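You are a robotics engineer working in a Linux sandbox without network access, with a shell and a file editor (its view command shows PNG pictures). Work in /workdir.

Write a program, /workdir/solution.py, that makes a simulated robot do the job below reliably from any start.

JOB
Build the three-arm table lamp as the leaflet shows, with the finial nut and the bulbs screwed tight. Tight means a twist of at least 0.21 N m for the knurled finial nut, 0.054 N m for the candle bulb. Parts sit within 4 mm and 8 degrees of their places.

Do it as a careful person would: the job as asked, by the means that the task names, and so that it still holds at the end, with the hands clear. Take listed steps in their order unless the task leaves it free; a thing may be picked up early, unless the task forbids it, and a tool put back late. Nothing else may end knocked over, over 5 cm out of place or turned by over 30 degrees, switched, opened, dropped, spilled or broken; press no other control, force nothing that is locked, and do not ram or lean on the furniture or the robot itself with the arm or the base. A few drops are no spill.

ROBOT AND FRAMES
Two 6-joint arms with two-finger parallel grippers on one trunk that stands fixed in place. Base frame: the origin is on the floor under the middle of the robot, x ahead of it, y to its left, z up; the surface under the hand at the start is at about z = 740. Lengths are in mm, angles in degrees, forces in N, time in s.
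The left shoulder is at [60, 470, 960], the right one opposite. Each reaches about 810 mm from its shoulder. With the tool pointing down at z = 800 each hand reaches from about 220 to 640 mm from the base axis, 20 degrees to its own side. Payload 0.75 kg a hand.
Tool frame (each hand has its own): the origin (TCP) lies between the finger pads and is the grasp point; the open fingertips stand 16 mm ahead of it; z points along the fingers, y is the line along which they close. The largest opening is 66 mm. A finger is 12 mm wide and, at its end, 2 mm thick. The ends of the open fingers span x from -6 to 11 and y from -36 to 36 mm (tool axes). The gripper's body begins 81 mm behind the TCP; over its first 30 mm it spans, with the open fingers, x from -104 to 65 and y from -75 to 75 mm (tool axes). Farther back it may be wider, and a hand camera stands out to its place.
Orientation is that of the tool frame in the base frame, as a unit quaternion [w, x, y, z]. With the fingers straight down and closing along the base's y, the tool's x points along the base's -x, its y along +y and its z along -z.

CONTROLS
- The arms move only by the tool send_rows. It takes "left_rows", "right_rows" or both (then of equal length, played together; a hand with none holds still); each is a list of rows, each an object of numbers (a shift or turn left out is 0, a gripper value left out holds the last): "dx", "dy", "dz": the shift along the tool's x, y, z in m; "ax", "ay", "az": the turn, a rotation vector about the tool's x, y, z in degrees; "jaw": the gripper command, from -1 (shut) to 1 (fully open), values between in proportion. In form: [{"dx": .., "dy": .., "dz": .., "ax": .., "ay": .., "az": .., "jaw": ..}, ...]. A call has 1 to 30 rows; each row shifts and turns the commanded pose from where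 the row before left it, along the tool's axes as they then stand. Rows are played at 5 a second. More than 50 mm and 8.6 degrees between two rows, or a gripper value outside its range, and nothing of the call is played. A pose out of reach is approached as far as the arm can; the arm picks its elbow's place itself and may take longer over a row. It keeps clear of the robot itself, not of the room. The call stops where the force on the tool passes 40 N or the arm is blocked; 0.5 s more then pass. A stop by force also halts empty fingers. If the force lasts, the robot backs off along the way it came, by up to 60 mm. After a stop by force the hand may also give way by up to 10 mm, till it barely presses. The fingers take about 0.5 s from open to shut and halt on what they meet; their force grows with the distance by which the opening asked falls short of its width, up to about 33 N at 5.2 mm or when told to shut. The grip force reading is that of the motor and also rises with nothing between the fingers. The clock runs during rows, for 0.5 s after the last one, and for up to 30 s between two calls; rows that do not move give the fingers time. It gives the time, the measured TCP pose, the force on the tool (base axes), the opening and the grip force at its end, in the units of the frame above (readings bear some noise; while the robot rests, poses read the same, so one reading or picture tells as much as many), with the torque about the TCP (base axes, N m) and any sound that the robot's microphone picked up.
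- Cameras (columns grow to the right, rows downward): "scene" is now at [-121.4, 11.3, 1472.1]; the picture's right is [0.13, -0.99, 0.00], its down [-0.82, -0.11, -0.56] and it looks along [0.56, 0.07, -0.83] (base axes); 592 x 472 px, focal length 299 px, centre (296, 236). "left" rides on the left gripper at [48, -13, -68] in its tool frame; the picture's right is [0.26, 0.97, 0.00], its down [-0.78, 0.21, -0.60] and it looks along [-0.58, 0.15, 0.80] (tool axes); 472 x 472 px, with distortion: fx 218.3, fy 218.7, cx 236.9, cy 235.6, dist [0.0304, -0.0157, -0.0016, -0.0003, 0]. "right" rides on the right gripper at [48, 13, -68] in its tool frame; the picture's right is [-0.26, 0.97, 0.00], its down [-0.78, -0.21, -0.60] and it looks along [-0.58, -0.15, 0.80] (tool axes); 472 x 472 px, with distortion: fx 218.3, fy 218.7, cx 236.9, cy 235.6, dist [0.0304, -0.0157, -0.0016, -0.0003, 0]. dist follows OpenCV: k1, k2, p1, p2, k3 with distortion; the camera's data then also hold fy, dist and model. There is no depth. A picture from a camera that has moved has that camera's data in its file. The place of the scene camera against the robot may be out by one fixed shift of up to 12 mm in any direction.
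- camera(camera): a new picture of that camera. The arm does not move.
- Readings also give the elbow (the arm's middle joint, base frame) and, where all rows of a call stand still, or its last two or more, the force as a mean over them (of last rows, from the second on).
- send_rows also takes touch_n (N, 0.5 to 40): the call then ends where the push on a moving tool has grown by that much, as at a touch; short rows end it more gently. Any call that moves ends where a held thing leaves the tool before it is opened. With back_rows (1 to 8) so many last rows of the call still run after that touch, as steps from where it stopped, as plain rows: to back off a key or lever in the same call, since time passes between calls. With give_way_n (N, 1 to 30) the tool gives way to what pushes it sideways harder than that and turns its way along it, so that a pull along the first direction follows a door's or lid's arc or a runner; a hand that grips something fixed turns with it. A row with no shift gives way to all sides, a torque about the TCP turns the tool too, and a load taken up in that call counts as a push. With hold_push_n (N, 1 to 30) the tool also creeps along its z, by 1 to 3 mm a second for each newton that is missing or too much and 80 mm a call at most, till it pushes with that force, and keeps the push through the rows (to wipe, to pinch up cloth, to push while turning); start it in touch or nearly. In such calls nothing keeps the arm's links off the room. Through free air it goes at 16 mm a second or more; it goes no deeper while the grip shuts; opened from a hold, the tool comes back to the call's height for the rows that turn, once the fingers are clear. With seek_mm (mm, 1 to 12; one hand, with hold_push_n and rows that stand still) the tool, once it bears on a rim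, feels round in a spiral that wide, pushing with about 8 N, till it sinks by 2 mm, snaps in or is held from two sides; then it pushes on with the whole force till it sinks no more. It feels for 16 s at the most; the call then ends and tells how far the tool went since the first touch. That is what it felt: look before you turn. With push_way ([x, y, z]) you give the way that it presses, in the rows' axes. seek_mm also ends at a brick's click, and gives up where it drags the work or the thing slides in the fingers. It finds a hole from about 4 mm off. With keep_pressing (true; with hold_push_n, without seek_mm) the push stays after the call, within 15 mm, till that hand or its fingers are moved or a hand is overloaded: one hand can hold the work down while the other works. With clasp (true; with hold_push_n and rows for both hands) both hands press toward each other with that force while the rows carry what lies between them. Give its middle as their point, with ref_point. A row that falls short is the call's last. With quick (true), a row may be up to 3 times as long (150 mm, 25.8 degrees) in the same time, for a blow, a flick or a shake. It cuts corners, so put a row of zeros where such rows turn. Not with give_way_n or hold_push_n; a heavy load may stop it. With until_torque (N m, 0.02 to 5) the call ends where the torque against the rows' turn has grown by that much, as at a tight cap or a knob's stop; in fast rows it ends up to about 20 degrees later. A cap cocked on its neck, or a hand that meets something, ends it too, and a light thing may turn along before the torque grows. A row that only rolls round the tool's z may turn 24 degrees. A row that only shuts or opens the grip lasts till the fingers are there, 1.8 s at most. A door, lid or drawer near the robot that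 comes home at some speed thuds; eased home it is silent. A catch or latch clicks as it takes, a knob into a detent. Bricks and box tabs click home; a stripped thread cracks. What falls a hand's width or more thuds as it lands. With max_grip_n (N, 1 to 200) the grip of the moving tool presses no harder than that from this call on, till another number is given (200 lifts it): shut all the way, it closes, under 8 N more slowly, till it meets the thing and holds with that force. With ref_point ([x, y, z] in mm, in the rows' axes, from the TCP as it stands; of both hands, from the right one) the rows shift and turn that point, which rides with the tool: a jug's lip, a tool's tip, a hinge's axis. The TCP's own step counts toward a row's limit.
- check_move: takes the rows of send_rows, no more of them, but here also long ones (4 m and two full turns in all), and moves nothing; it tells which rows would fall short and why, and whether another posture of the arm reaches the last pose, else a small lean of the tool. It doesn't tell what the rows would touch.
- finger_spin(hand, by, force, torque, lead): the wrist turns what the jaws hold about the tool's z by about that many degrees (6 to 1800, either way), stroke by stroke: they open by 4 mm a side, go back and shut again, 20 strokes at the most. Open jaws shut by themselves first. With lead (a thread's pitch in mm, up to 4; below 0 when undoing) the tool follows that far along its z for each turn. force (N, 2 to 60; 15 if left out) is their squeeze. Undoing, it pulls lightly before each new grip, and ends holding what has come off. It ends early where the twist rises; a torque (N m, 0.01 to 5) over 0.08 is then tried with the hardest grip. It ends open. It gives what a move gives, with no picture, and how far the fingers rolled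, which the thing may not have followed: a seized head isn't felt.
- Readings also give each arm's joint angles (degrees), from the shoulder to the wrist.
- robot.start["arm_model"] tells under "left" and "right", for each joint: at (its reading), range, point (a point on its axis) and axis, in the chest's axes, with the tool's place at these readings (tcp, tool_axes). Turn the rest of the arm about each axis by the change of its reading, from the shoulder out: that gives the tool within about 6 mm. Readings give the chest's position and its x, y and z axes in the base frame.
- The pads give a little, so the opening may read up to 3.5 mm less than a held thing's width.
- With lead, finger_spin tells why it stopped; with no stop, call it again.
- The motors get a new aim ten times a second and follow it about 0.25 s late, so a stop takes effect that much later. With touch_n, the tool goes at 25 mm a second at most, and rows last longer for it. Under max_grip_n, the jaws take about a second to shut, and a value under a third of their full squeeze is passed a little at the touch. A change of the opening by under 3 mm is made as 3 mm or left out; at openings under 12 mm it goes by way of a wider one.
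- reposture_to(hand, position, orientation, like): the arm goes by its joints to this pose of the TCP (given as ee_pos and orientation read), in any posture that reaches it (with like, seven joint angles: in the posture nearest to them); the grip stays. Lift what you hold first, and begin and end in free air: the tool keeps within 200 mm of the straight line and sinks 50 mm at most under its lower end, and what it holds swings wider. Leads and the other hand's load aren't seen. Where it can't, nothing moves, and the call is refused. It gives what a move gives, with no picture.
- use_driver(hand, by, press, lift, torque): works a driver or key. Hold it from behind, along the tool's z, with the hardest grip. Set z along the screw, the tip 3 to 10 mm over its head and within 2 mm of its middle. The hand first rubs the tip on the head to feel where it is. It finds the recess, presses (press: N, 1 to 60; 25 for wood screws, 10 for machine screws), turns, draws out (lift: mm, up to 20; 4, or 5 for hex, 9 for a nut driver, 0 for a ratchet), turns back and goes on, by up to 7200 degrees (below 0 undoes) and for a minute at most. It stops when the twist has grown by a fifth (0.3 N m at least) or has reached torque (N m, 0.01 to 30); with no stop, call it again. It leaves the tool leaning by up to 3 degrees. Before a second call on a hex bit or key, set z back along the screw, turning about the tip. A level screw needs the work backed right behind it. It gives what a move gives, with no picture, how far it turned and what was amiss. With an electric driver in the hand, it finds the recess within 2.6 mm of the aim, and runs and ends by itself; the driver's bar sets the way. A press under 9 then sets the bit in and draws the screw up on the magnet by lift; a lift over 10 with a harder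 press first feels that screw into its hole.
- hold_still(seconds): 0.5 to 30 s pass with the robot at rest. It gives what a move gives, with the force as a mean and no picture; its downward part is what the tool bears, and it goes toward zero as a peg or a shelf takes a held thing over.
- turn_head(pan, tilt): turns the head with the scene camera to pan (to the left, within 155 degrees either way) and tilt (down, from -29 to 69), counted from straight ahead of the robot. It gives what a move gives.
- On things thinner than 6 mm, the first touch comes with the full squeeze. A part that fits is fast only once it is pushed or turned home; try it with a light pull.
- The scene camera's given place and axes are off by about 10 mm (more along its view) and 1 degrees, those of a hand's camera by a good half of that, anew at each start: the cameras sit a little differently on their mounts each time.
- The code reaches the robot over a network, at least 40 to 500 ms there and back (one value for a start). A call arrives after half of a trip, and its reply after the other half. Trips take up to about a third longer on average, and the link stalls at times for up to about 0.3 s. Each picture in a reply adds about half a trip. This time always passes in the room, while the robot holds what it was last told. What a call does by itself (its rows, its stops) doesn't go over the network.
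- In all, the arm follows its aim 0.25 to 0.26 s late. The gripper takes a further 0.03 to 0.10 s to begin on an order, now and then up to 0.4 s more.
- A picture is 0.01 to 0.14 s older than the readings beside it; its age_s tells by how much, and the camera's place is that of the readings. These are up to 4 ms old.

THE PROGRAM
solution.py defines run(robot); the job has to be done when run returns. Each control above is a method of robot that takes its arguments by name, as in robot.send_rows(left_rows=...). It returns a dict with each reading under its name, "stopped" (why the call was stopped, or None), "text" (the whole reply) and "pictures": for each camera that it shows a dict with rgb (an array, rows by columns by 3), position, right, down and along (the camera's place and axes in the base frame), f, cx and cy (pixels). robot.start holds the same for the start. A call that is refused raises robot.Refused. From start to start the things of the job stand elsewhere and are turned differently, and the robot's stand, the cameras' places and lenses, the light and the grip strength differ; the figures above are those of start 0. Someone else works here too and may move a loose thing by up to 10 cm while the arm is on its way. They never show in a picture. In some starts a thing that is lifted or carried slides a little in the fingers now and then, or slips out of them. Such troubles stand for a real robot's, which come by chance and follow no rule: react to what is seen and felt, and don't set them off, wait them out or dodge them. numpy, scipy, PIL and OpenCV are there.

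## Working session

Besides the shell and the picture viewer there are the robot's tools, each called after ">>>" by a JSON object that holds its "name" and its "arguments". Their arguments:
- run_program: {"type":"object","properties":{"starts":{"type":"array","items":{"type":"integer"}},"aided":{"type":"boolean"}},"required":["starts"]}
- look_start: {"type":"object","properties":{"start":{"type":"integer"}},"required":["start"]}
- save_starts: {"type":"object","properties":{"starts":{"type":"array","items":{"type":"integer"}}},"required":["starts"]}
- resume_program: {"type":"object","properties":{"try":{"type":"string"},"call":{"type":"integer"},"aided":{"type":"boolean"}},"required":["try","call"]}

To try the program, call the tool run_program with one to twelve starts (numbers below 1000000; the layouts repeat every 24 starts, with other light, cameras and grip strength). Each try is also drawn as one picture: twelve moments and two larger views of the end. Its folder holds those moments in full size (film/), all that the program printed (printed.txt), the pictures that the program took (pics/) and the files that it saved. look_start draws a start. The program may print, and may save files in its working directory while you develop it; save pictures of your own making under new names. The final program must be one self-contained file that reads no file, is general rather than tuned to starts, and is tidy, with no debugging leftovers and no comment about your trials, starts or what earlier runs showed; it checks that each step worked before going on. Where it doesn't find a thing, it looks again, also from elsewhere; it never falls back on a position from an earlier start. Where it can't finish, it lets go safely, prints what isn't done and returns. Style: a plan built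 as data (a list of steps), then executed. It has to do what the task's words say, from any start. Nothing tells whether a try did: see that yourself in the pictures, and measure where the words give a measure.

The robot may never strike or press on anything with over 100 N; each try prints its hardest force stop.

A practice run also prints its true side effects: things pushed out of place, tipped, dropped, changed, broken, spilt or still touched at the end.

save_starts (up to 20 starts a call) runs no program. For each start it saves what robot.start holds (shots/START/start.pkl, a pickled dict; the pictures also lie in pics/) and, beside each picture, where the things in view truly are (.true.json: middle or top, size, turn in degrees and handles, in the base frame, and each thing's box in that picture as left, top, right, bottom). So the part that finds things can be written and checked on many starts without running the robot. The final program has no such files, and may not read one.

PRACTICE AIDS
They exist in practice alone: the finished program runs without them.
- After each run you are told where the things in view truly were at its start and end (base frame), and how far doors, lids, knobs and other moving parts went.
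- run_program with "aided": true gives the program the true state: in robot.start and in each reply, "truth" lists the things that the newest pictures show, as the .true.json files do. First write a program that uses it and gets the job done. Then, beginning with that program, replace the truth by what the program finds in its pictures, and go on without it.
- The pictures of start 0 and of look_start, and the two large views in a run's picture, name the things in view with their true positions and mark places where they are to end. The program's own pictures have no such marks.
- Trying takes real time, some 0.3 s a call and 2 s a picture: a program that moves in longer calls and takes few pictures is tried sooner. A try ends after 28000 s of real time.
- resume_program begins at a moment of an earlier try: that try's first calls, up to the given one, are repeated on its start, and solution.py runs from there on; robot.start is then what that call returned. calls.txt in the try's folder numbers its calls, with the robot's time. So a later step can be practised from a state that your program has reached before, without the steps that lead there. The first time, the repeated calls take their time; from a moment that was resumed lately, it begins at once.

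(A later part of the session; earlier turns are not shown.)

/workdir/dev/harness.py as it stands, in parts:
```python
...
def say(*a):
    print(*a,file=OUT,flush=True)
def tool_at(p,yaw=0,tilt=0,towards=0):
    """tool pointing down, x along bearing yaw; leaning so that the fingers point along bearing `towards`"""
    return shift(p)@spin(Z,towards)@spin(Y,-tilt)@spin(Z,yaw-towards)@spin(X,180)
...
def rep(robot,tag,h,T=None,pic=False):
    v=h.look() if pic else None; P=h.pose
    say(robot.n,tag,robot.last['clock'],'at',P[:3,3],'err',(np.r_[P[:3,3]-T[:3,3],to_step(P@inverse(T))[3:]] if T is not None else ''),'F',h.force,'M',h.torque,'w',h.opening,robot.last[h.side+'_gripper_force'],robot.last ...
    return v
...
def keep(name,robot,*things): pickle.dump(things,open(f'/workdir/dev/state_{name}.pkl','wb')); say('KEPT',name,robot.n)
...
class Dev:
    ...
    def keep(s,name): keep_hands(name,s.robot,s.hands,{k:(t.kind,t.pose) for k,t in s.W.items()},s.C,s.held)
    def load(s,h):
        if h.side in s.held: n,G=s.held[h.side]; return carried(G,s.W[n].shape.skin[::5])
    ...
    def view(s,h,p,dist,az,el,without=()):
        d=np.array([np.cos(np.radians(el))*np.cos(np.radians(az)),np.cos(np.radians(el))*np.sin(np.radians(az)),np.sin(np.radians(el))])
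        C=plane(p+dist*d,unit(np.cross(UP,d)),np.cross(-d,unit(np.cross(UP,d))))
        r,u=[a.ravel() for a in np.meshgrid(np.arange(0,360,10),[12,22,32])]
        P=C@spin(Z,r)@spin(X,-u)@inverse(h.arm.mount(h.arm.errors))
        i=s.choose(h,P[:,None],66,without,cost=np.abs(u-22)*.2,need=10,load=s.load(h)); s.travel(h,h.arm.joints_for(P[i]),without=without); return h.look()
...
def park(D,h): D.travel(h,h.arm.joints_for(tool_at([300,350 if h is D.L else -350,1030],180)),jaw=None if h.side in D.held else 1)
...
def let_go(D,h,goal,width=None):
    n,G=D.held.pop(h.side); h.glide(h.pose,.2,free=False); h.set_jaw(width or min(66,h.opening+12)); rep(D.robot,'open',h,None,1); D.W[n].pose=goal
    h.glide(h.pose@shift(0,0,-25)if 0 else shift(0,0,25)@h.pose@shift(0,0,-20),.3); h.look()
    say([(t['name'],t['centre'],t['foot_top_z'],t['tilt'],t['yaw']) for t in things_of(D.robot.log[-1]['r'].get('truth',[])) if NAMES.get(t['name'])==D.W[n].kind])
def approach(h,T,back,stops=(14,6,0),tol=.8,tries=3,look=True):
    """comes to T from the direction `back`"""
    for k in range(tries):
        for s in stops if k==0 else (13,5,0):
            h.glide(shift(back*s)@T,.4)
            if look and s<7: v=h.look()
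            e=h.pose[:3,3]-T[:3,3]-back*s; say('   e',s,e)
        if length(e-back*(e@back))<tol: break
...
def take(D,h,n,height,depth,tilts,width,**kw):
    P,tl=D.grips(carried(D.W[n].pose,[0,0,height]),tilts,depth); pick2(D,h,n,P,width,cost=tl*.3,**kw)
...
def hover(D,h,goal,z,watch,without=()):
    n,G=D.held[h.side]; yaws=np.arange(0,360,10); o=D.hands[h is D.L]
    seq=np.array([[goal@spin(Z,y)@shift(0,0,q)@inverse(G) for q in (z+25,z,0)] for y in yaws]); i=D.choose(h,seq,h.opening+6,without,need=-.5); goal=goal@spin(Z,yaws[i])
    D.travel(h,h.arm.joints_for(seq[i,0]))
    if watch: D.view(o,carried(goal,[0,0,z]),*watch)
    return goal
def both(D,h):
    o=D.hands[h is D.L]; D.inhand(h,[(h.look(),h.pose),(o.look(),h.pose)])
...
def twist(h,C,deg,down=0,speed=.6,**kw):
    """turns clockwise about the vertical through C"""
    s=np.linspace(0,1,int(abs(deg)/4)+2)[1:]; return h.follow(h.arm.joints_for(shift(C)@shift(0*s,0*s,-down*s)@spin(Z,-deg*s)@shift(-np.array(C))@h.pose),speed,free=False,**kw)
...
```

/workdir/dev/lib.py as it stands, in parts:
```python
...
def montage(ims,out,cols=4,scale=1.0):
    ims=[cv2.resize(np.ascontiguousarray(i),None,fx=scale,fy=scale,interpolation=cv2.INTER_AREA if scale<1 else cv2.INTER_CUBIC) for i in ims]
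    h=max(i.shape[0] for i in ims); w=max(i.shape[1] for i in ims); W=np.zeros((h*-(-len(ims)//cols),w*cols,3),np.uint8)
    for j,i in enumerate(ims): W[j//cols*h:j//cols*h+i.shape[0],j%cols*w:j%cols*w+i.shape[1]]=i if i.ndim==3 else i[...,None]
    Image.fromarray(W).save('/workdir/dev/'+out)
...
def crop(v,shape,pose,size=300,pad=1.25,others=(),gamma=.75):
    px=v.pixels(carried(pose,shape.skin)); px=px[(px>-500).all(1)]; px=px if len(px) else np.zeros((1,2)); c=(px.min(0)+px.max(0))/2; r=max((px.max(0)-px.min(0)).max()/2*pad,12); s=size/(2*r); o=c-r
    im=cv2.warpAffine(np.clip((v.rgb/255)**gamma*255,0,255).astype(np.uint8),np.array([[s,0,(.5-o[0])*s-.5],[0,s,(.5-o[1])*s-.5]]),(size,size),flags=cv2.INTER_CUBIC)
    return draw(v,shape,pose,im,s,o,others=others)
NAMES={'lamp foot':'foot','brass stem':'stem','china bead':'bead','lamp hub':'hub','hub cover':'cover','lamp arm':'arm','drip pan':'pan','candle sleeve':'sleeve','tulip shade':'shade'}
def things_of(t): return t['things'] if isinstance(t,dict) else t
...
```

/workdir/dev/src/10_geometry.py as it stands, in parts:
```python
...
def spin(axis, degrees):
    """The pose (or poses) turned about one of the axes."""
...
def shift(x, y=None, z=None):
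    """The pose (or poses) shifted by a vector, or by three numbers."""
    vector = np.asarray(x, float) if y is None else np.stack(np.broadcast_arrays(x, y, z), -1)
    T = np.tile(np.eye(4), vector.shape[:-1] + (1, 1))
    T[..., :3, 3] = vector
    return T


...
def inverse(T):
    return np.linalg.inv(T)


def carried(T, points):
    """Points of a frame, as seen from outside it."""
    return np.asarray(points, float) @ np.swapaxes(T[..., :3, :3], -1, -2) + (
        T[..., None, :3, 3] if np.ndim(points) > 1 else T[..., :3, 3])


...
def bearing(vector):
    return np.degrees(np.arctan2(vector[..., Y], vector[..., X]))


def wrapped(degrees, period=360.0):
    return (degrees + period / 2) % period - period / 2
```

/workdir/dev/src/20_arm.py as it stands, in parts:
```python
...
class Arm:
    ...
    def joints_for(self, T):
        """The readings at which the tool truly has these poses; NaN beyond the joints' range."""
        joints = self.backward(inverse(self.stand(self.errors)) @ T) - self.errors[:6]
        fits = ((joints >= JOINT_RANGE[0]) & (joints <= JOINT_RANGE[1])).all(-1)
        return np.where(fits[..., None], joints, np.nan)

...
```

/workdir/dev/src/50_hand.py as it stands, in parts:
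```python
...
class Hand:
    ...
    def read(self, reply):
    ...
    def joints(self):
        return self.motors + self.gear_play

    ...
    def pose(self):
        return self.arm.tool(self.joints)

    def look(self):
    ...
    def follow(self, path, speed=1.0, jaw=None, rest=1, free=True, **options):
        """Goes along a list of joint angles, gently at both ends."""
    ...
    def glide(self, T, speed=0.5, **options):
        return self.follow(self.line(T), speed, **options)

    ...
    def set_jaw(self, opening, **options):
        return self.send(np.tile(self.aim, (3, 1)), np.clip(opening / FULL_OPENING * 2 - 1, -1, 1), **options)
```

```bash
cd /workdir; cut -c1-420 runs/031_start0/out.txt | head -60
```

```text
nudge [ 2.42 -0.18] motor [0.42 1.02] cam [0.04 1.39] 915.4786756609005
nudge [-0.04 -1.39] motor [-0.29 -1.41] cam [-0.05 -1.87] 912.9626417547036
nudge [-1.95  3.87] motor [-0.43 -0.28] cam [-0.17  0.31] 912.730617430152
nudge [ 0.17 -0.31] motor [0.15 0.52] cam [-0.05  0.14] 912.4994292910508
nudge [-0.95 -3.14] motor [-0.27 -1.02] cam [-0.16 -0.94] 912.8842514335332
nudge [0.16 0.94] motor [0.61 0.84] cam [0.78 0.7 ] 912.8810058121661
nudge [0.22 0.3 ] motor [-0.13 -0.1 ] cam [-0.1  -0.17] 912.8894176897066
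nudge [0.1  0.17] motor [1.51 0.82] cam [1.05 0.85] 911.0966825197098
26 touch 723.2 at [ 433.18 -107.49  923.79] err  F [0.5 0.6 9.7] M [-0.25  0.22 -0.01] w 26.6 33.0 None {}
[ 435.13 -108.72  907.2 ]
   seen touch [ 434.84 -108.09  906.8 ] tilt 1.0 0.2
30 turned 733.4 at [ 436.86 -106.73  923.57] err  F [-3.5 -3.3 -1.3] M [-0.05 -0.07  0.03] w 26.6 33.5 None {}
[ 435.05 -108.17  906.99]
   seen 0 [ 435.06 -107.93  907.02] tilt 0.5 0.1
34 turned 743.8 at [ 435.76 -111.19  923.17] err  F [ 9.1  7.  -4.6] M [0.01 0.23 0.02] w 26.6 33.1 None {}
[ 435.13 -108.88  906.6 ]
   seen 1 [ 435.62 -108.48  906.42] tilt 1.1 0.21
37 open 747.2 at [ 435.17 -111.21  924.21] err  F [ 6.1  4.8 -1.5] M [ 0.17 -0.06 -0.01] w 36.7 0.1 None {}
   seen open [ 435.78 -108.43  906.57] tilt 1.2 0.26
KEPT r 38
40 spin 814.8 at [ 435.25 -109.56  918.21] err  F [-4.1 -3.1 -0.5] M [ 0.13 -0.08 -0.06] w 41.8 0.1 None {'fingers rolled': 354.0, 'strokes': 8}
{'right_joint angles': [40.5, 36.2, 0.0, 63.2, 6.1, 82.7, 148.1]}
   seen spin [ 435.58 -108.45  905.22] tilt 1.3 0.14
43 spin 851.0 at [ 435.   -110.19  915.57] err  F [5.6 4.8 0.7] M [-0.06  0.12  0.05] w 62.9 0.0 None {'fingers rolled': 360.0, 'strokes': 3}
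{'right_joint angles': [40.4, 36.3, 0.0, 63.7, 6.3, 82.3, 146.5]}
   seen spin [ 434.43 -108.91  904.14] tilt 1.5 0.2
46 spin 891.6 at [ 434.98 -110.21  915.82] err  F [-1.8 -2.3 -1. ] M [ 0.13 -0.08 -0.02] w 42.0 0.0 None {'fingers rolled': 360.0, 'strokes': 4}
{'right_joint angles': [40.4, 36.3, 0.0, 63.6, 6.4, 82.4, 148.3]}
   seen spin [ 435.24 -108.19  903.37] tilt 1.5 0.14
49 spin 961.2 at [ 434.6  -110.33  918.92] err  F [2.9 2.8 0.3] M [-0.13  0.08  0.02] w 63.1 0.1 None {'fingers rolled': 257.0, 'strokes': 6}
{'right_joint angles': [40.2, 36.2, 0.0, 63.1, 6.9, 83.1, 146.0]}
   seen spin [ 434.55 -107.83  901.85] tilt 1.8 0.22
52 spin 1024.3 at [ 435.42 -109.66  917.72] err  F [-3.3 -2.8 -1. ] M [ 0.11 -0.03  0.  ] w 66.0 0.0 None {'fingers rolled': 300.0, 'strokes': 5}
{'right_joint angles': [40.1, 36.3, 0.0, 63.1, 7.1, 82.8, 143.3]}
   seen spin [ 433.98 -108.86  901.4 ] tilt 1.2 0.24
55 spin 1088.4 at [ 434.61 -109.67  914.88] err  F [-2.9 -2.9 -0.8] M [ 0.12 -0.08 -0.05] w 42.0 0.1 None {'fingers rolled': 360.0, 'strokes': 7}
{'right_joint angles': [40.3, 36.3, 0.0, 63.6, 6.8, 82.3, 110.1]}
   seen spin [ 433.34 -108.67  900.01] tilt 2.1 0.24
```

```bash
cd /workdir/dev; python - <<'E'
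from lib import *
L=pickle.load(open('/workdir/runs/031_start0/log.pkl','rb'))
for e in L:
    if e['name']=='finger_spin':
        t=e['r']['text'].split('\n'); print([x for x in t if not x.startswith(('left_','right_','chest','head'))], e['r']['stopped'])
print(list(e['r'].keys()))
E
tail -12 /workdir/runs/031_start0/calls.txt | cut -c1-200
```

```text
['clock: 814.8', 'fingers rolled: 354.0', 'strokes: 8'] None
['clock: 851.0', 'fingers rolled: 360.0', 'strokes: 3'] None
['clock: 891.6', 'fingers rolled: 360.0', 'strokes: 4'] None
['clock: 961.2', 'fingers rolled: 257.0', 'strokes: 6'] None
['clock: 1024.3', 'fingers rolled: 300.0', 'strokes: 5'] None
['clock: 1088.4', 'fingers rolled: 360.0', 'strokes: 7'] None
['stopped', 'text', 'taken', 'truth', 'pictures']
359 891.6 s finger_spin
360 892.2 s camera
361 893.0 s camera
362 961.2 s finger_spin
363 961.8 s camera
364 962.5 s camera
365 1024.3 s finger_spin
366 1024.9 s camera
367 1025.7 s camera
368 1088.4 s finger_spin
369 1089.0 s camera
370 1089.8 s camera
```

View /workdir/dev/b.png

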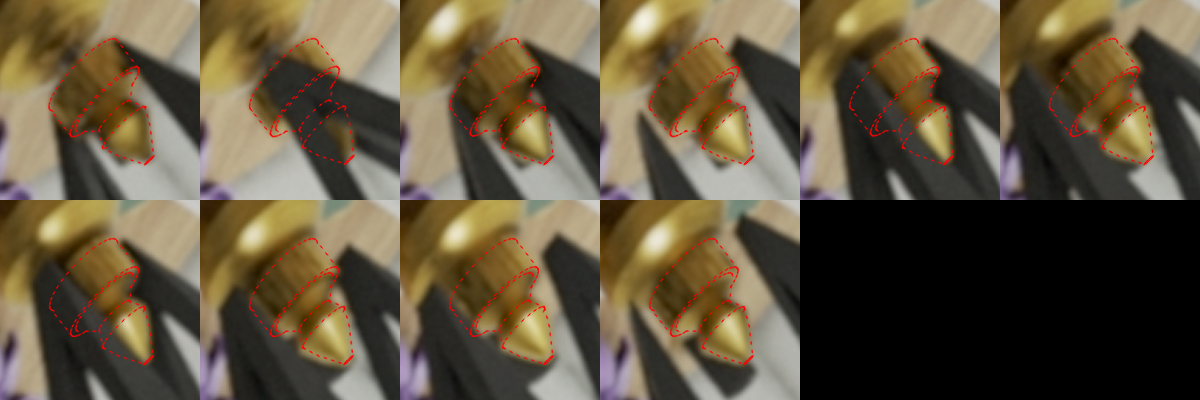

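```bash
cd /workdir; cat >> dev/harness.py <<'E'
def resync(D):
    for h in D.hands: h.read(D.robot.start if 'left_ee_pos' in D.robot.start else D.robot.hold_still(seconds=.5)); h.aim=h.motors.copy(); h.look(); h.aim=h.joints+h.sag+h.way*h.drag
def truly(robot,*kinds):
    say('   truth',[(NAMES.get(t['name'],t['name']),t['centre'],t['foot_top_z'],t['tilt'],t['yaw']) for t in things_of(robot.log[-1]['r'].get('truth',[])) if NAMES.get(t['name'],t['name']) in kinds or t['name'] not in NAMES])
E
cat > solution.py <<'E'
exec(open('/workdir/dev/harness.py').read())
def experiment(robot):
    D=Dev(robot,'r'); L,R=D.hands; C=np.array([434.3,-110.5,749]); pics=[]; resync(D)
    R.set_jaw(44); R.glide(shift(0,0,6)@R.pose); twist(R,C,-200); R.look()
    T=tool_at([*C[:2],899.5+2.5+16.3],bearing(R.pose[:3,0]))@shift(-3,0,0); approach(R,T,UP,(8,3,0),2,1)
    R.set_jaw(0,max_grip_n=200); rep(robot,'shut',R,T,1); truly(robot,'foot','cover','hub')
    for k in range(10):
        twist(R,C,20,0,.3); r=robot.hold_still(seconds=.5); R.read(r); rep(robot,f'turned {20*k+20}',R,None,1); say(R.joints[5],R.aim[5]-R.joints[5]); truly(robot,'foot','cover','hub')
    R.set_jaw(44); rep(robot,'open',R,None,1); D.held={}; D.W['nut'].pose=shift(*C[:2],899.5); R.glide(shift(0,0,50)@R.pose); park(D,R); park(D,L); D.keep('s')
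E
```

```text
(no output)
```

>>> {"name": "resume_program", "arguments": {"try": "031_start0", "call": 370, "aided": true}}

```text
start 0: the program ran to its end; ended at 974 s after 49 calls; force stops 1, the hardest at 40 N; side effects: none; picture: runs/032_start0/film.png
truly, at the start (base frame, mm): lamp foot middle [513.0, -50.0, 829.0], turned -90.0 degrees; brass stem middle [365.0, -169.0, 767.0], turned 66.0 degrees; china bead middle [400.0, 21.0, 764.0], turned -114.0 degrees; lamp hub middle [423.0, 100.0, 762.0], turned -90.0 degrees; hub cover middle [373.0, -42.0, 756.0], turned -90.0 degrees; lamp arm middle [383.0, -262.0, 800.0], turned -90.0 degrees; drip pan middle [329.0, 180.0, 755.0], turned 77.0 degrees; candle sleeve middle [541.0, 77.0, 763.0], turned 12.0 degrees; tulip shade middle [408.0, 246.0, 783.0], turned 79.0 degrees; lamp arm middle [478.0, -262.0, 800.0], turned -90.0 degrees; drip pan middle [488.0, 188.0, 755.0], turned -90.0 degrees; candle sleeve middle [488.0, 91.0, 763.0], turned 56.0 degrees; tulip shade middle [380.0, 382.0, 774.0], turned -44.0 degrees; lamp arm middle [573.0, -262.0, 800.0], turned -90.0 degrees; drip pan middle [583.0, 188.0, 755.0], turned -90.0 degrees; candle sleeve middle [543.0, -159.0, 763.0], turned -45.0 degrees
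truly, at the end (base frame, mm): lamp foot middle [364.0, -98.0, 829.0], turned -167.0 degrees; brass stem middle [364.0, -98.0, 803.0], turned 86.0 degrees; china bead middle [364.0, -98.0, 836.0], turned 89.0 degrees; lamp hub middle [363.0, -98.0, 864.0], turned 163.0 degrees; hub cover middle [364.0, -98.0, 893.0], turned -87.0 degrees; lamp arm middle [301.0, -79.0, 882.0], turned 164.0 degrees; drip pan middle [329.0, 180.0, 755.0], turned 77.0 degrees; candle sleeve middle [541.0, 77.0, 763.0], turned 12.0 degrees; tulip shade middle [408.0, 246.0, 783.0], turned 79.0 degrees; lamp arm middle [379.0, -161.0, 882.0], turned -77.0 degrees; drip pan middle [488.0, 188.0, 755.0], turned -90.0 degrees; candle sleeve middle [488.0, 91.0, 763.0], turned 56.0 degrees; tulip shade middle [380.0, 382.0, 774.0], turned -44.0 degrees; lamp arm middle [410.0, -53.0, 882.0], turned 43.0 degrees; drip pan middle [583.0, 188.0, 755.0], turned -90.0 degrees; candle sleeve middle [543.0, -159.0, 763.0], turned -45.0 degrees
```

```bash
cd /workdir; cut -c1-260 runs/032_start0/out.txt | head -60; tail -52 runs/032_start0/calls.txt | head -12
```

```text
   e 8 [  0.19   1.42 -19.5 ]
   e 3 [ -1.48  -0.72 -12.6 ]
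   e 0 [  1.29   0.52 -10.12]
14 shut 894.0 at [ 434.04 -111.29  907.62] err [  2.37   0.66 -10.68  -0.38   0.2   -0.02] F [ 2.7  3.6 -3. ] M [-0.15  0.1   0.03] w 45.1 31.6 None {'stops so far': '1, the hardest at 40 N'}
   truth [('foot', [434.0, -111.0, 830.0], [748.0, 912.0], 1, -85.0), ('hub', [432.0, -112.0, 865.0], [851.0, 879.0], 1, -110.0), ('cover', [432.0, -112.0, 899.0], [891.0, 907.0], 2, 131.0)]
17 turned 20 900.4 at [ 433.95 -120.6   908.15] err  F [ 20.9  16.  -14.5] M [ 0.15  0.02 -0.03] w 45.1 31.5 None {'stops so far': '1, the hardest at 40 N'}
-145.51007622448634 0.43582363479893615
   truth [('foot', [435.0, -121.0, 831.0], [749.0, 914.0], 2, -96.0), ('hub', [433.0, -122.0, 866.0], [852.0, 881.0], 2, -121.0), ('cover', [432.0, -121.0, 900.0], [892.0, 908.0], 2, 110.0)]
20 turned 40 906.8 at [ 433.02 -131.24  908.34] err  F [ 20.6  14.9 -15.7] M [ 0.17 -0.16 -0.01] w 45.1 31.8 None {'stops so far': '1, the hardest at 40 N'}
-125.16077168276313 0.31127602296736256
   truth [('foot', [435.0, -132.0, 832.0], [749.0, 915.0], 3, -107.0), ('hub', [432.0, -132.0, 867.0], [852.0, 881.0], 3, -132.0), ('cover', [431.0, -131.0, 900.0], [891.0, 909.0], 3, 90.0)]
23 turned 60 913.3 at [ 429.95 -140.46  908.7 ] err  F [ 24.4  18.4 -12.8] M [ 0.12 -0.23  0.02] w 45.1 31.2 None {'stops so far': '1, the hardest at 40 N'}
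-104.93429076157726 0.7156182978094137
   truth [('foot', [433.0, -140.0, 833.0], [747.0, 918.0], 4, -113.0), ('hub', [430.0, -140.0, 868.0], [852.0, 883.0], 4, -138.0), ('cover', [428.0, -140.0, 901.0], [891.0, 910.0], 4, 69.0)]
26 turned 80 919.7 at [ 424.9  -146.16  910.37] err  F [ 23.2  16.9 -14.3] M [ 0.12 -0.24 -0.03] w 45.1 31.4 None {'stops so far': '1, the hardest at 40 N'}
-84.35171185133899 0.4847684818154505
   truth [('foot', [430.0, -145.0, 835.0], [746.0, 924.0], 6, -117.0), ('hub', [426.0, -145.0, 869.0], [853.0, 886.0], 6, -142.0), ('cover', [423.0, -145.0, 902.0], [892.0, 912.0], 5, 48.0)]
29 turned 100 926.2 at [ 417.32 -151.51  912.  ] err  F [ 22.3  15.8 -13.9] M [ 0.09 -0.34  0.01] w 45.1 31.9 None {'stops so far': '1, the hardest at 40 N'}
-63.66771658443157 0.6073861357154371
   truth [('foot', [424.0, -148.0, 836.0], [745.0, 927.0], 7, -116.0), ('hub', [420.0, -149.0, 871.0], [853.0, 888.0], 7, -142.0), ('cover', [417.0, -151.0, 903.0], [896.0, 911.0], 1, 28.0)]
32 turned 120 932.6 at [ 397.87 -146.79  912.4 ] err  F [ 13.4  13.1 -19.5] M [ 0.09 -0.03 -0.04] w 45.1 31.8 None {'stops so far': '1, the hardest at 40 N'}
-42.738031439645596 0.5022315226007734
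   truth [('foot', [395.0, -142.0, 834.0], [748.0, 920.0], 4, -109.0), ('hub', [395.0, -144.0, 868.0], [853.0, 884.0], 4, -137.0), ('cover', [397.0, -147.0, 902.0], [893.0, 911.0], 4, 8.0)]
35 turned 140 939.0 at [ 383.29 -140.14  913.77] err  F [  1.5   1.3 -18.4] M [ 0.01 -0.05  0.  ] w 45.1 31.8 None {'stops so far': '1, the hardest at 40 N'}
-21.849213689139198 0.7818796558266783
   truth [('foot', [383.0, -138.0, 834.0], [752.0, 916.0], 1, -113.0), ('hub', [382.0, -139.0, 869.0], [855.0, 882.0], 1, -141.0), ('cover', [383.0, -140.0, 903.0], [895.0, 910.0], 1, -12.0)]
38 turned 160 945.5 at [ 371.75 -128.06  919.51] err  F [  2.1   1.7 -17. ] M [-0.09  0.13  0.03] w 45.1 31.3 None {'stops so far': '1, the hardest at 40 N'}
-0.5035191782944893 0.396373616243085
   truth [('foot', [372.0, -128.0, 839.0], [758.0, 921.0], 1, -127.0), ('hub', [372.0, -128.0, 874.0], [860.0, 887.0], 1, -155.0), ('cover', [372.0, -128.0, 908.0], [900.0, 915.0], 1, -31.0)]
41 turned 180 952.1 at [ 365.39 -113.48  930.65] err  F [ -1.3  -1.  -15.7] M [-0.1   0.13  0.04] w 45.1 31.8 None {'stops so far': '1, the hardest at 40 N'}
20.61253432263325 0.5978202553081715
   truth [('foot', [365.0, -114.0, 850.0], [768.0, 931.0], 1, -147.0), ('hub', [365.0, -114.0, 885.0], [871.0, 898.0], 1, -175.0), ('cover', [366.0, -114.0, 918.0], [911.0, 926.0], 1, -51.0)]
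44 turned 200 958.5 at [365.87 -98.32 948.17] err  F [ -6.6  -6.9 -16.2] M [ 0.11  0.03 -0.01] w 45.1 31.7 None {'stops so far': '1, the hardest at 40 N'}
41.55910800121643 0.6895695532385346
   truth [('foot', [366.0, -98.0, 866.0], [784.0, 949.0], 1, -167.0), ('hub', [366.0, -98.0, 901.0], [888.0, 915.0], 1, 165.0), ('cover', [367.0, -98.0, 935.0], [927.0, 943.0], 1, -71.0)]
46 open 960.7 at [368.14 -94.93 953.19] err  F [ 0.1 -0.2 -1.9] M [-0.02 -0.09 -0.04] w 43.8 0.1 stopped in row 3 (right hand): the held thing left the tool; the commanded pose is now the measured one {'stops so far': '1, the hardest at 40 N'}
KEPT s 49
368 862.4 s finger_spin
369 863.0 s camera
370 863.8 s camera
371 864.6 s camera
372 865.4 s camera
373 867.3 s send_rows
374 869.6 s send_rows
375 876.7 s send_rows
376 882.3 s send_rows
377 882.9 s camera
378 885.8 s send_rows
379 888.3 s send_rows
```

```bash
cd /workdir; paste <(sed -n '345,372p' runs/031_start0/calls.txt) <(sed -n '345,372p' runs/032_start0/calls.txt); paste <(sed -n '150,154p;238,242p' runs/031_start0/calls.txt) <(sed -n '150,154p;238,242p' runs/027_start0/calls.txt); cd dev; python - <<'E'
from lib import *
L=pickle.load(open('/workdir/runs/032_start0/log.pkl','rb'))
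for e in L[:11]:
    r=e['r']
    if 'right_ee_pos' in r: print(e['name'],r['right_ee_pos'],r['right_gripper_width'],r['right_wrist_force'],r.get('stopped'))
E
```

```text
345 734.8 s camera	345 734.8 s camera
346 742.3 s send_rows	346 742.3 s send_rows
347 743.8 s send_rows	347 743.8 s send_rows
348 744.4 s camera	348 744.4 s camera
349 745.3 s camera	349 745.3 s camera
350 747.2 s send_rows	350 747.2 s send_rows
351 747.8 s camera	351 747.8 s camera
352 748.6 s camera	352 748.6 s camera
353 814.8 s finger_spin	353 839.6 s finger_spin
354 815.4 s camera	354 840.3 s camera
355 816.2 s camera	355 841.1 s camera
356 851.0 s finger_spin	356 844.1 s finger_spin
357 851.6 s camera	357 844.6 s camera
358 852.4 s camera	358 845.5 s camera
359 891.6 s finger_spin	359 848.5 s finger_spin
360 892.2 s camera	360 849.1 s camera
361 893.0 s camera	361 849.9 s camera
362 961.2 s finger_spin	362 853.5 s finger_spin
363 961.8 s camera	363 854.0 s camera
364 962.5 s camera	364 854.8 s camera
365 1024.3 s finger_spin	365 857.9 s finger_spin
366 1024.9 s camera	366 858.4 s camera
367 1025.7 s camera	367 859.2 s camera
368 1088.4 s finger_spin	368 862.4 s finger_spin
369 1089.0 s camera	369 863.0 s camera
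370 1089.8 s camera	370 863.8 s camera
	371 864.6 s camera
	372 865.4 s camera
150 337.9 s camera	150 337.9 s camera
151 338.8 s camera	151 338.8 s camera
152 341.8 s send_rows	152 341.8 s send_rows
153 343.5 s send_rows	153 343.5 s send_rows
154 344.1 s camera	154 344.1 s camera
238 510.4 s camera	238 510.4 s camera
239 513.8 s send_rows	239 513.8 s send_rows
240 514.4 s camera	240 514.4 s camera
241 519.9 s send_rows	241 519.9 s send_rows
242 527.2 s send_rows	
start [433.9, -122.6, 895.7] 48.4 [-7.8, -7.7, 1.6] None
send_rows [433.0, -119.6, 896.3] 45.5 [-3.1, -3.5, 2.4] None
send_rows [433.2, -119.3, 896.6] 45.8 [-5.5, -7.7, -3.4] None
send_rows [440.8, -123.5, 895.5] 45.8 [1.9, 0.5, 8.0] None
send_rows [440.8, -118.2, 894.7] 45.5 [0.2, 0.5, -2.8] None
send_rows [433.8, -121.4, 908.2] 45.5 [7.6, 6.4, -12.2] None
send_rows [432.3, -123.3, 910.0] 45.5 [17.2, 15.7, -12.2] None
```

```bash
cd /workdir; cat >> dev/harness.py <<'E'
def stroke(D,h,n,tip,width,deg,q6,pitch,steps=1,force=200,sp=(1.5,1.5,1,0,0,0)):
    t=D.W[n]; robot=D.robot; yaws=np.arange(0,360,5.); P=np.array([tool_at(t.pose[:3,3]+[0,0,tip+16.3],y)@shift(-3,0,0) for y in yaws]); J=h.arm.joints_for(P); i=np.nanargmin(np.abs(J[:,5]-q6))
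    back=wrapped(yaws[i]-bearing(h.pose[:3,0])); back+=360*round((h.joints[5]-q6-back)/360); s=np.linspace(0,1,40)[1:]
    h.follow(h.arm.joints_for(np.array([tool_at(t.pose[:3,3]+[0,0,tip+16.3+3*(1-x)],yaws[i]-back*(1-x))@shift(-3,0,0) for x in s])))
    v=h.look(); f=fit(t.shape,t.pose,[v],np.array(sp,float)); t.pose=f.pose; say(' seen',f.pose[:3,3],round(f.support,2),'hand off',h.pose[:3,3]-P[i][:3,3])
    h.set_jaw(0,max_grip_n=force); h.look(); T0=h.pose; C=carried(T0,[0,0,16.3]); x=(inverse(T0)@t.pose)[0,3]; C=carried(T0,[x,0,16.3]); rep(robot,'shut',h)
    for k in range(steps):
        s=(k+np.linspace(0,1,int(deg/steps/4)+2)[1:])/steps
        h.follow(h.arm.joints_for(shift(C)@shift(0*s,0*s,-pitch*deg/360*s)@spin(Z,-deg*s)@shift(-C)@T0),.8,free=False,rest=2); m=h.aim[5]-h.motors[5]; rep(robot,'turned',h,None,1); say('   lag',round(m,2),round(h.aim[5]-h.joints[5],2)); truly(robot,'foot','cover')
    h.set_jaw(width); t.pose=shift(0,0,-pitch*deg/360)@t.pose
E
cat > solution.py <<'E'
exec(open('/workdir/dev/harness.py').read())
def experiment(robot):
    D=Dev(robot,'r'); L,R=D.hands; D.held={}; D.W['nut'].pose=shift(435.3,-108.6,906.5); park(D,L)
    for k in range(6): stroke(D,R,'nut',3,38,280,-140,1.25)
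    D.keep('s')
    for k in range(3): stroke(D,R,'nut',3,38,280,-140,1.25,7)
    R.glide(shift(0,0,50)@R.pose); park(D,R); D.keep('t')
E
```

```text
(no output)
```

>>> {"name": "resume_program", "arguments": {"try": "031_start0", "call": 352, "aided": true}}

```text
start 0: the program ran to its end; ended at 1095 s after 117 calls; force stops 0; side effects: none; picture: runs/033_start0/film.png
truly, at the start (base frame, mm): lamp foot middle [513.0, -50.0, 829.0], turned -90.0 degrees; brass stem middle [365.0, -169.0, 767.0], turned 66.0 degrees; china bead middle [400.0, 21.0, 764.0], turned -114.0 degrees; lamp hub middle [423.0, 100.0, 762.0], turned -90.0 degrees; hub cover middle [373.0, -42.0, 756.0], turned -90.0 degrees; lamp arm middle [383.0, -262.0, 800.0], turned -90.0 degrees; drip pan middle [329.0, 180.0, 755.0], turned 77.0 degrees; candle sleeve middle [541.0, 77.0, 763.0], turned 12.0 degrees; tulip shade middle [408.0, 246.0, 783.0], turned 79.0 degrees; lamp arm middle [478.0, -262.0, 800.0], turned -90.0 degrees; drip pan middle [488.0, 188.0, 755.0], turned -90.0 degrees; candle sleeve middle [488.0, 91.0, 763.0], turned 56.0 degrees; tulip shade middle [380.0, 382.0, 774.0], turned -44.0 degrees; lamp arm middle [573.0, -262.0, 800.0], turned -90.0 degrees; drip pan middle [583.0, 188.0, 755.0], turned -90.0 degrees; candle sleeve middle [543.0, -159.0, 763.0], turned -45.0 degrees
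truly, at the end (base frame, mm): lamp foot middle [432.0, -126.0, 829.0], turned -115.0 degrees; brass stem middle [433.0, -126.0, 803.0], turned 138.0 degrees; china bead middle [432.0, -126.0, 836.0], turned 136.0 degrees; lamp hub middle [433.0, -126.0, 864.0], turned 39.0 degrees; hub cover middle [433.0, -126.0, 892.0], turned -115.0 degrees; lamp arm middle [483.0, -86.0, 883.0], turned 39.0 degrees; drip pan middle [329.0, 180.0, 755.0], turned 77.0 degrees; candle sleeve middle [541.0, 77.0, 763.0], turned 12.0 degrees; tulip shade middle [408.0, 246.0, 783.0], turned 79.0 degrees; lamp arm middle [373.0, -102.0, 883.0], turned 158.0 degrees; drip pan middle [488.0, 188.0, 755.0], turned -90.0 degrees; candle sleeve middle [488.0, 91.0, 763.0], turned 56.0 degrees; tulip shade middle [380.0, 382.0, 774.0], turned -44.0 degrees; lamp arm middle [443.0, -190.0, 883.0], turned -81.0 degrees; drip pan middle [583.0, 188.0, 755.0], turned -90.0 degrees; candle sleeve middle [543.0, -159.0, 763.0], turned -45.0 degrees
```

```bash
cd /workdir; python - <<'E'
import re
t=open('runs/033_start0/out.txt').read()
t=re.sub(r"\n   lag"," lag",t); t=re.sub(r"\n   truth \[\('foot', ","  ",t); t=t.replace(" err  "," ").replace("None {}","").replace("), ('cover',"," c").replace(".0,",",").replace(".0]","]")
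t=re.sub(r", \[7\d\d, 9\d\d\]","",t); t=re.sub(r" c \[[^\]]*\], "," c ",t); t=re.sub(r" +"," ",t)
print(t[:9000])
E
```

```text
 seen [ 435.47 -108.86 906.57] 0.37 hand off [-0.09 0.64 3.15]
6 shut 768.1 at [ 432.16 -109.06 929.31] F [ 7.8 7.2 -0.4] M [-0.22 0.16 0.03] w 26.8 33.2 
9 turned 782.3 at [ 434.97 -111.58 928.25] F [4.6 2.6 0.8] M [ 0.07 -0.01 0.04] w 26.8 33.5 lag 0.97 1.32 [434, -109, 829], 0, -83.0 c [885, 900], 0, -79.0)]
 seen [ 435.27 -108.92 905.87] 0.37 hand off [ 0.36 -0.13 -0.56]
15 shut 798.8 at [ 432.93 -108.94 924.29] F [ 8.1 7.8 -0.2] M [-0.27 0.14 -0.01] w 26.4 33.0 
18 turned 813.0 at [ 434.74 -111.08 923.08] F [10.6 9.1 -0.1] M [-0.16 0.09 0.1 ] w 26.4 33.0 lag 0.93 1.31 [434, -109, 829], 0, -83.0 c [885, 900], 0, -79.0)]
 seen [ 435.23 -108.8 905.04] 0.36 hand off [ 0.27 -1.18 0.68]
24 shut 829.7 at [ 432. -109.5 925.4] F [ 2.6 2.9 -0.7] M [ 0.15 -0.16 0.03] w 26.4 33.5 
27 turned 844.0 at [ 434.73 -111.57 924.19] F [10.1 6.7 0.7] M [-0.07 0.13 0.05] w 26.4 32.7 lag 0.53 0.89 [434, -109, 829], 0, -83.0 c [885, 900], 0, -79.0)]
 seen [ 435.1 -108.66 903.83] 0.37 hand off [-1.21 1.68 0.5 ]
33 shut 860.3 at [ 431.33 -109.27 924.16] F [4. 4.4 0.6] M [-0.01 0.02 -0.07] w 26.6 33.0 
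36 turned 874.9 at [ 434.5 -112.39 923.16] F [ 3.4 2.9 -0.7] M [0.07 0.14 0.03] w 26.6 33.2 lag 0.41 0.82 [434, -109, 829], 0, -83.0 c [885, 900], 0, -79.0)]
 seen [ 435. -108.99 902.81] 0.35 hand off [ 0.45 -0.68 0.08]
42 shut 891.5 at [ 432.47 -109.28 922.56] F [8.2 7.9 0.9] M [-0.28 0.04 -0.03] w 27.1 33.3 
45 turned 905.6 at [ 434.57 -111.48 921.8 ] F [5. 4.3 0.3] M [-0.03 0.24 0.04] w 26.8 33.0 lag 0.24 0.65 [434, -109, 829], 0, -83.0 c [885, 900], 0, -79.0)]
 seen [ 434.65 -108.83 901.78] 0.36 hand off [0.87 0.24 1.46]
51 shut 922.5 at [ 432.87 -109.1 922.4 ] F [7.7 8.2 0.7] M [-0.29 0.15 -0.05] w 26.8 33.3 
54 turned 936.6 at [ 434.58 -111.07 921.46] F [7.8 6.2 0.5] M [-0.03 0.28 0.05] w 26.6 33.0 lag 0.36 0.85 [434, -109, 829], 0, -83.0 c [885, 900], 0, -79.0)]
KEPT s 55
 seen [ 434.78 -108.97 900.55] 0.37 hand off [0.41 0.02 0.18]
60 shut 953.4 at [ 431.97 -109.23 920.59] F [ 1.6 2. -0.4] M [-0.21 -0.16 -0.02] w 26.4 32.3 
62 turned 958.1 at [ 432.67 -107.78 920.49] F [-0.1 0.1 2.8] M [-0.03 0.14 0.05] w 26.4 33.0 lag 0.77 1.06 [434, -109, 829], 0, -83.0 c [885, 900], 0, -79.0)]
64 turned 962.8 at [ 434.06 -106.4 920.37] F [-5.6 -5.1 0.2] M [ 0.16 -0.28 0.03] w 26.4 33.0 lag 0.46 0.73 [434, -109, 829], 0, -83.0 c [885, 900], 0, -79.0)]
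66 turned 967.4 at [ 435.62 -106.57 920.19] F [-6.6 -5.2 0.7] M [ 0.11 -0.06 0.04] w 26.4 32.9 lag 0.78 1.0 [434, -109, 829], 0, -83.0 c [885, 899], 0, -80.0)]
68 turned 972.0 at [ 436.78 -107.55 919.74] F [8.1 6.4 0.5] M [-0.35 -0.01 0.08] w 26.4 32.5 lag 0.86 1.18 [434, -109, 829], 0, -84.0 c [885, 899], 0, -81.0)]
70 turned 976.7 at [ 437. -109.38 919.5 ] F [8.6 7.4 0.9] M [-0.37 0.16 0.06] w 26.4 33.3 lag 0.39 0.88 [434, -109, 829], 0, -84.0 c [885, 899], 0, -81.0)]
72 turned 981.5 at [ 436.04 -110.95 919.67] F [5.7 5. 0. ] M [-0.13 0.07 0.09] w 26.4 33.2 lag 0.98 1.27 [434, -109, 829], 0, -84.0 c [885, 899], 0, -82.0)]
74 turned 986.2 at [ 434.51 -111.31 919.38] F [ 7.5 5.9 -0.3] M [0.01 0.15 0.18] w 26.6 32.7 lag 1.41 1.72 [434, -109, 829], 0, -84.0 c [885, 899], 0, -82.0)]
 seen [ 434.58 -108.84 899.09] 0.36 hand off [1.34 0.99 0.6 ]
80 shut 1002.7 at [ 433.05 -109.33 919.73] F [8.4 7.5 0.2] M [-0.3 0.13 -0.02] w 26.6 32.5 
82 turned 1007.5 at [ 430.96 -106.7 919.97] F [-2.3 -1.1 1.5] M [-0.05 -0.04 0.25] w 27.1 33.0 lag 2.02 2.23 [434, -109, 829], 0, -84.0 c [885, 899], 0, -82.0)]
84 turned 1012.4 at [ 433.53 -107.09 919.9 ] F [1.1 0.9 3.4] M [-0.16 -0.06 0.41] w 26.6 32.8 lag 3.04 3.14 [434, -111, 829], 0, -86.0 c [885, 899], 0, -85.0)]
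86 turned 1017.0 at [ 435.7 -108.54 919. ] F [ 0.8 -0.3 0.9] M [-0.01 -0.15 0.23] w 26.6 32.9 lag 2.18 2.43 [434, -111, 829], 0, -86.0 c [885, 899], 0, -85.0)]
88 turned 1021.8 at [ 435.21 -110.51 918.76] F [ 1.7 -0.2 -0.9] M [-0.02 -0.09 0.13] w 26.4 32.7 lag 1.59 1.89 [434, -111, 829], 0, -86.0 c [885, 899], 0, -85.0)]
90 turned 1026.4 at [ 428.62 -106.48 918.36] F [0.8 3. 0.6] M [-0.05 -0.02 0.03] w 25.3 32.8 lag 0.54 0.88 [434, -109, 829], 0, -90.0 c [885, 899], 0, -89.0)]
92 turned 1030.5 at [ 425.64 -101.56 921.64] F [-0.8 0.2 -0.3] M [-0.16 0.06 0.02] w 0.0 25.6 stopped in row 11 (right hand): the held thing left the tool; the commanded pose is now the measured one {} lag 0.0 0.45 [438, -115, 829], 0, -100.0 c [885, 899], 0, -99.0)]
94 turned 1035.4 at [ 424.25 -101.02 919.19] F [5. 9.1 1.5] M [ 0.14 -0.16 0.08] w 0.0 25.7 lag 1.33 1.64 [437, -117, 831], 1, -100.0 c [886, 901], 1, -99.0)]
 seen [ 434.83 -109.68 897.48] 0.14 hand off [-0.68 -4.02 -4.65]
100 shut 1052.5 at [ 430.86 -113.53 914.52] F [6.1 5.4 1.4] M [-0.07 -0.05 0. ] w 26.4 32.8 
102 turned 1057.1 at [ 431.69 -108.75 914.63] F [-3.8 -4.9 1.1] M [ 0.19 -0.38 0.24] w 26.4 32.7 lag 2.11 2.33 [437, -113, 829], 0, -101.0 c [885, 899], 0, -100.0)]
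104 turned 1061.8 at [ 435.12 -106.43 914.47] F [-0.9 -0.9 1.9] M [ 0.03 -0.02 0.33] w 26.6 33.2 lag 2.63 2.68 [437, -114, 829], 0, -103.0 c [884, 899], 0, -102.0)]
106 turned 1066.4 at [ 441.58 -109.21 914.4 ] F [2.7 1. 2.2] M [-0.05 -0.24 0.3 ] w 26.2 33.0 lag 2.4 2.5 [437, -120, 829], 0, -109.0 c [884, 898], 0, -109.0)]
108 turned 1070.5 at [ 449.93 -114.29 917.71] F [ 5.3 5.3 -0.3] M [-0.18 0.05 0.04] w 0.0 25.9 stopped in row 10 (right hand): the held thing left the tool; the commanded pose is now the measured one {} lag 0.0 0.46 [431, -127, 831], 2, -114.0 c [886, 902], 2, -114.0)]
110 turned 1075.4 at [ 446.39 -121.62 919.48] F [7.2 2.9 2.3] M [ 0.11 -0.12 -0.03] w 0.0 25.8 lag 0.41 0.85 [427, -127, 834], 5, -116.0 c [887, 906], 5, -115.0)]
112 turned 1080.1 at [ 448.26 -127.53 918.09] F [10.7 4.4 2.8] M [ 0. -0.09 0. ] w 0.0 25.8 lag 0.3 0.7 [428, -126, 833], 3, -116.0 c [886, 904], 4, -115.0)]
114 turned 1084.8 at [ 446.98 -132.62 916.41] F [13.1 4.8 2.3] M [ 0. 0.1 -0.04] w 0.0 25.6 lag 0.18 0.59 [430, -126, 831], 2, -115.0 c [886, 901], 2, -115.0)]
KEPT t 117
```

```bash
cd /workdir; cat >> dev/harness.py <<'E'
def tighten(D,h,n,tip,width,deg,q6,pitch,until,force=200):
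    t=D.W[n]; robot=D.robot; yaws=np.arange(0,360,5.); P=np.array([tool_at(t.pose[:3,3]+[0,0,tip+16.3],y)@shift(-3,0,0) for y in yaws]); J=h.arm.joints_for(P); i=np.nanargmin(np.abs(J[:,5]-q6))
    back=wrapped(yaws[i]-bearing(h.pose[:3,0])); back+=360*round((h.joints[5]-q6-back)/360); s=np.linspace(0,1,40)[1:]
    h.follow(h.arm.joints_for(np.array([tool_at(t.pose[:3,3]+[0,0,tip+16.3+3*(1-x)],yaws[i]-back*(1-x))@shift(-3,0,0) for x in s])))
    v=h.look(); f=fit(t.shape,t.pose,[v],np.array([1.5,1.5,1,0,0,0])); t.pose=f.pose; say(' seen',f.pose[:3,3],round(f.support,2),'hand off',h.pose[:3,3]-P[i][:3,3])
    h.set_jaw(0,max_grip_n=force); h.look(); T0=h.pose; x=(inverse(T0)@t.pose)[0,3]; C=carried(T0,[x,0,16.3]); rep(robot,'shut',h); q0=h.joints[5]
    s=np.linspace(0,1,int(deg/4)+2)[1:]
    r=h.follow(h.arm.joints_for(shift(C)@shift(0*s,0*s,-pitch*deg/360*s)@spin(Z,-deg*s)@shift(-C)@T0),.8,free=False,rest=2,until_torque=until); rep(robot,'turned',h,None,1); say('   by',h.joints[5]-q0); truly(robot,'foot')
    h.set_jaw(width); t.pose=shift(0,0,-pitch*(h.joints[5]-q0)/360)@t.pose; return r['stopped']
def lower(D,h,goal,top,offs,watchn=True):
    n,G=D.held[h.side]; robot=D.robot; o=D.hands[h is D.L]; pics=[]
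    for off in offs:
        at=lambda z:shift(*off,0)@goal@shift(0,0,z)@inverse(D.held[h.side][1]); rel=lambda:(h.pose@D.held[h.side][1])[:3,3]-goal[:3,3]
        h.glide(at(top+12),.4); h.look(); h.glide(at(top+5),.4); both(D,h); say('hover',rel()); pics+=D.pics
        h.glide(shift(0,0,top-10-rel()[2])@h.pose,.1,free=False); rep(robot,'try',h); both(D,h); say('tried',rel()); pics+=D.pics[1:]
        if rel()[2]<top-5: break
    h.glide(shift(0,0,-4-rel()[2])@h.pose,.12,free=False); rep(robot,'down',h); both(D,h); say('down',rel()); return pics+D.pics[1:]
E
cat > solution.py <<'E'
exec(open('/workdir/dev/harness.py').read())
def experiment(robot):
    D=Dev(robot,'s'); L,R=D.hands
    for k in range(3):
        if tighten(D,R,'nut',3,38,280,-140,1.25,.25): break
    R.glide(shift(0,0,50)@R.pose); C=D.W['nut'].pose[:3,3]
    for n,b in zip(('arm0','arm1','arm2'),(70,-170,-50)): D.W[n].pose=shift(*C[:2],878)@spin(Z,b)@shift(18,0,0)
    A=D.W['arm0']; V=[D.view(R,carried(A.pose,[82,0,30]),150,az,el) for az,el in((-100,60),(-170,40))]; V.append(D.view(L,carried(A.pose,[82,0,30]),170,100,30))
    f=fit(A.shape,A.pose,V,np.array([2,2,1,1,1,2.])); say('arm',f.pose[:3,3],bearing(f.pose[:3,0]),f.pose[:3,2],f.support); A.pose=f.pose; park(D,R); D.keep('t'); S=A.pose@shift(82,0,0)
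    pics=[crop(v,A.shape,A.pose) for v in V]
    take(D,L,'pan0',8,13,[20,25],66,need=.3); goal=hover(D,L,S@shift(0,0,10),34,(150,-150,15),['arm0'])
    pics+=lower(D,L,goal,34,[(2.5,0),(0,0),(0,0)]); let_go(D,L,goal); montage(pics,'b.png',6); D.keep('u')
    take(D,L,'sleeve1',20,10,[20,25],45,need=.3); goal=hover(D,L,S@shift(0,0,13.4),30.6,None,['arm0','pan0'])
    pics+=lower(D,L,goal,30.6,[(2.5,0),(0,0),(0,0)]); let_go(D,L,goal); montage(pics,'b.png',6); park(D,L); D.keep('v')
E
```

```text
(no output)
```

>>> {"name": "resume_program", "arguments": {"try": "033_start0", "call": 407, "aided": true}}

```text
start 0: the program ran to its end; ended at 1201 s after 109 calls; force stops 0; side effects: none; picture: runs/034_start0/film.png
truly, at the start (base frame, mm): lamp foot middle [513.0, -50.0, 829.0], turned -90.0 degrees; brass stem middle [365.0, -169.0, 767.0], turned 66.0 degrees; china bead middle [400.0, 21.0, 764.0], turned -114.0 degrees; lamp hub middle [423.0, 100.0, 762.0], turned -90.0 degrees; hub cover middle [373.0, -42.0, 756.0], turned -90.0 degrees; lamp arm middle [383.0, -262.0, 800.0], turned -90.0 degrees; drip pan middle [329.0, 180.0, 755.0], turned 77.0 degrees; candle sleeve middle [541.0, 77.0, 763.0], turned 12.0 degrees; tulip shade middle [408.0, 246.0, 783.0], turned 79.0 degrees; lamp arm middle [478.0, -262.0, 800.0], turned -90.0 degrees; drip pan middle [488.0, 188.0, 755.0], turned -90.0 degrees; candle sleeve middle [488.0, 91.0, 763.0], turned 56.0 degrees; tulip shade middle [380.0, 382.0, 774.0], turned -44.0 degrees; lamp arm middle [573.0, -262.0, 800.0], turned -90.0 degrees; drip pan middle [583.0, 188.0, 755.0], turned -90.0 degrees; candle sleeve middle [543.0, -159.0, 763.0], turned -45.0 degrees
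truly, at the end (base frame, mm): lamp foot middle [430.0, -108.0, 829.0], turned -96.0 degrees; brass stem middle [430.0, -108.0, 803.0], turned 158.0 degrees; china bead middle [430.0, -108.0, 836.0], turned 156.0 degrees; lamp hub middle [430.0, -108.0, 864.0], turned 58.0 degrees; hub cover middle [430.0, -108.0, 892.0], turned -94.0 degrees; lamp arm middle [467.0, -55.0, 883.0], turned 54.0 degrees; drip pan middle [565.0, 113.0, 755.0], turned -77.0 degrees; candle sleeve middle [539.0, 75.0, 763.0], turned 14.0 degrees; tulip shade middle [408.0, 246.0, 783.0], turned 79.0 degrees; lamp arm middle [366.0, -106.0, 883.0], turned 178.0 degrees; drip pan middle [488.0, 188.0, 755.0], turned -90.0 degrees; candle sleeve middle [503.0, 147.0, 763.0], turned 112.0 degrees; tulip shade middle [380.0, 382.0, 774.0], turned -44.0 degrees; lamp arm middle [461.0, -165.0, 883.0], turned -62.0 degrees; drip pan middle [585.0, 191.0, 755.0], turned -91.0 degrees; candle sleeve middle [543.0, -159.0, 763.0], turned -45.0 degrees
```

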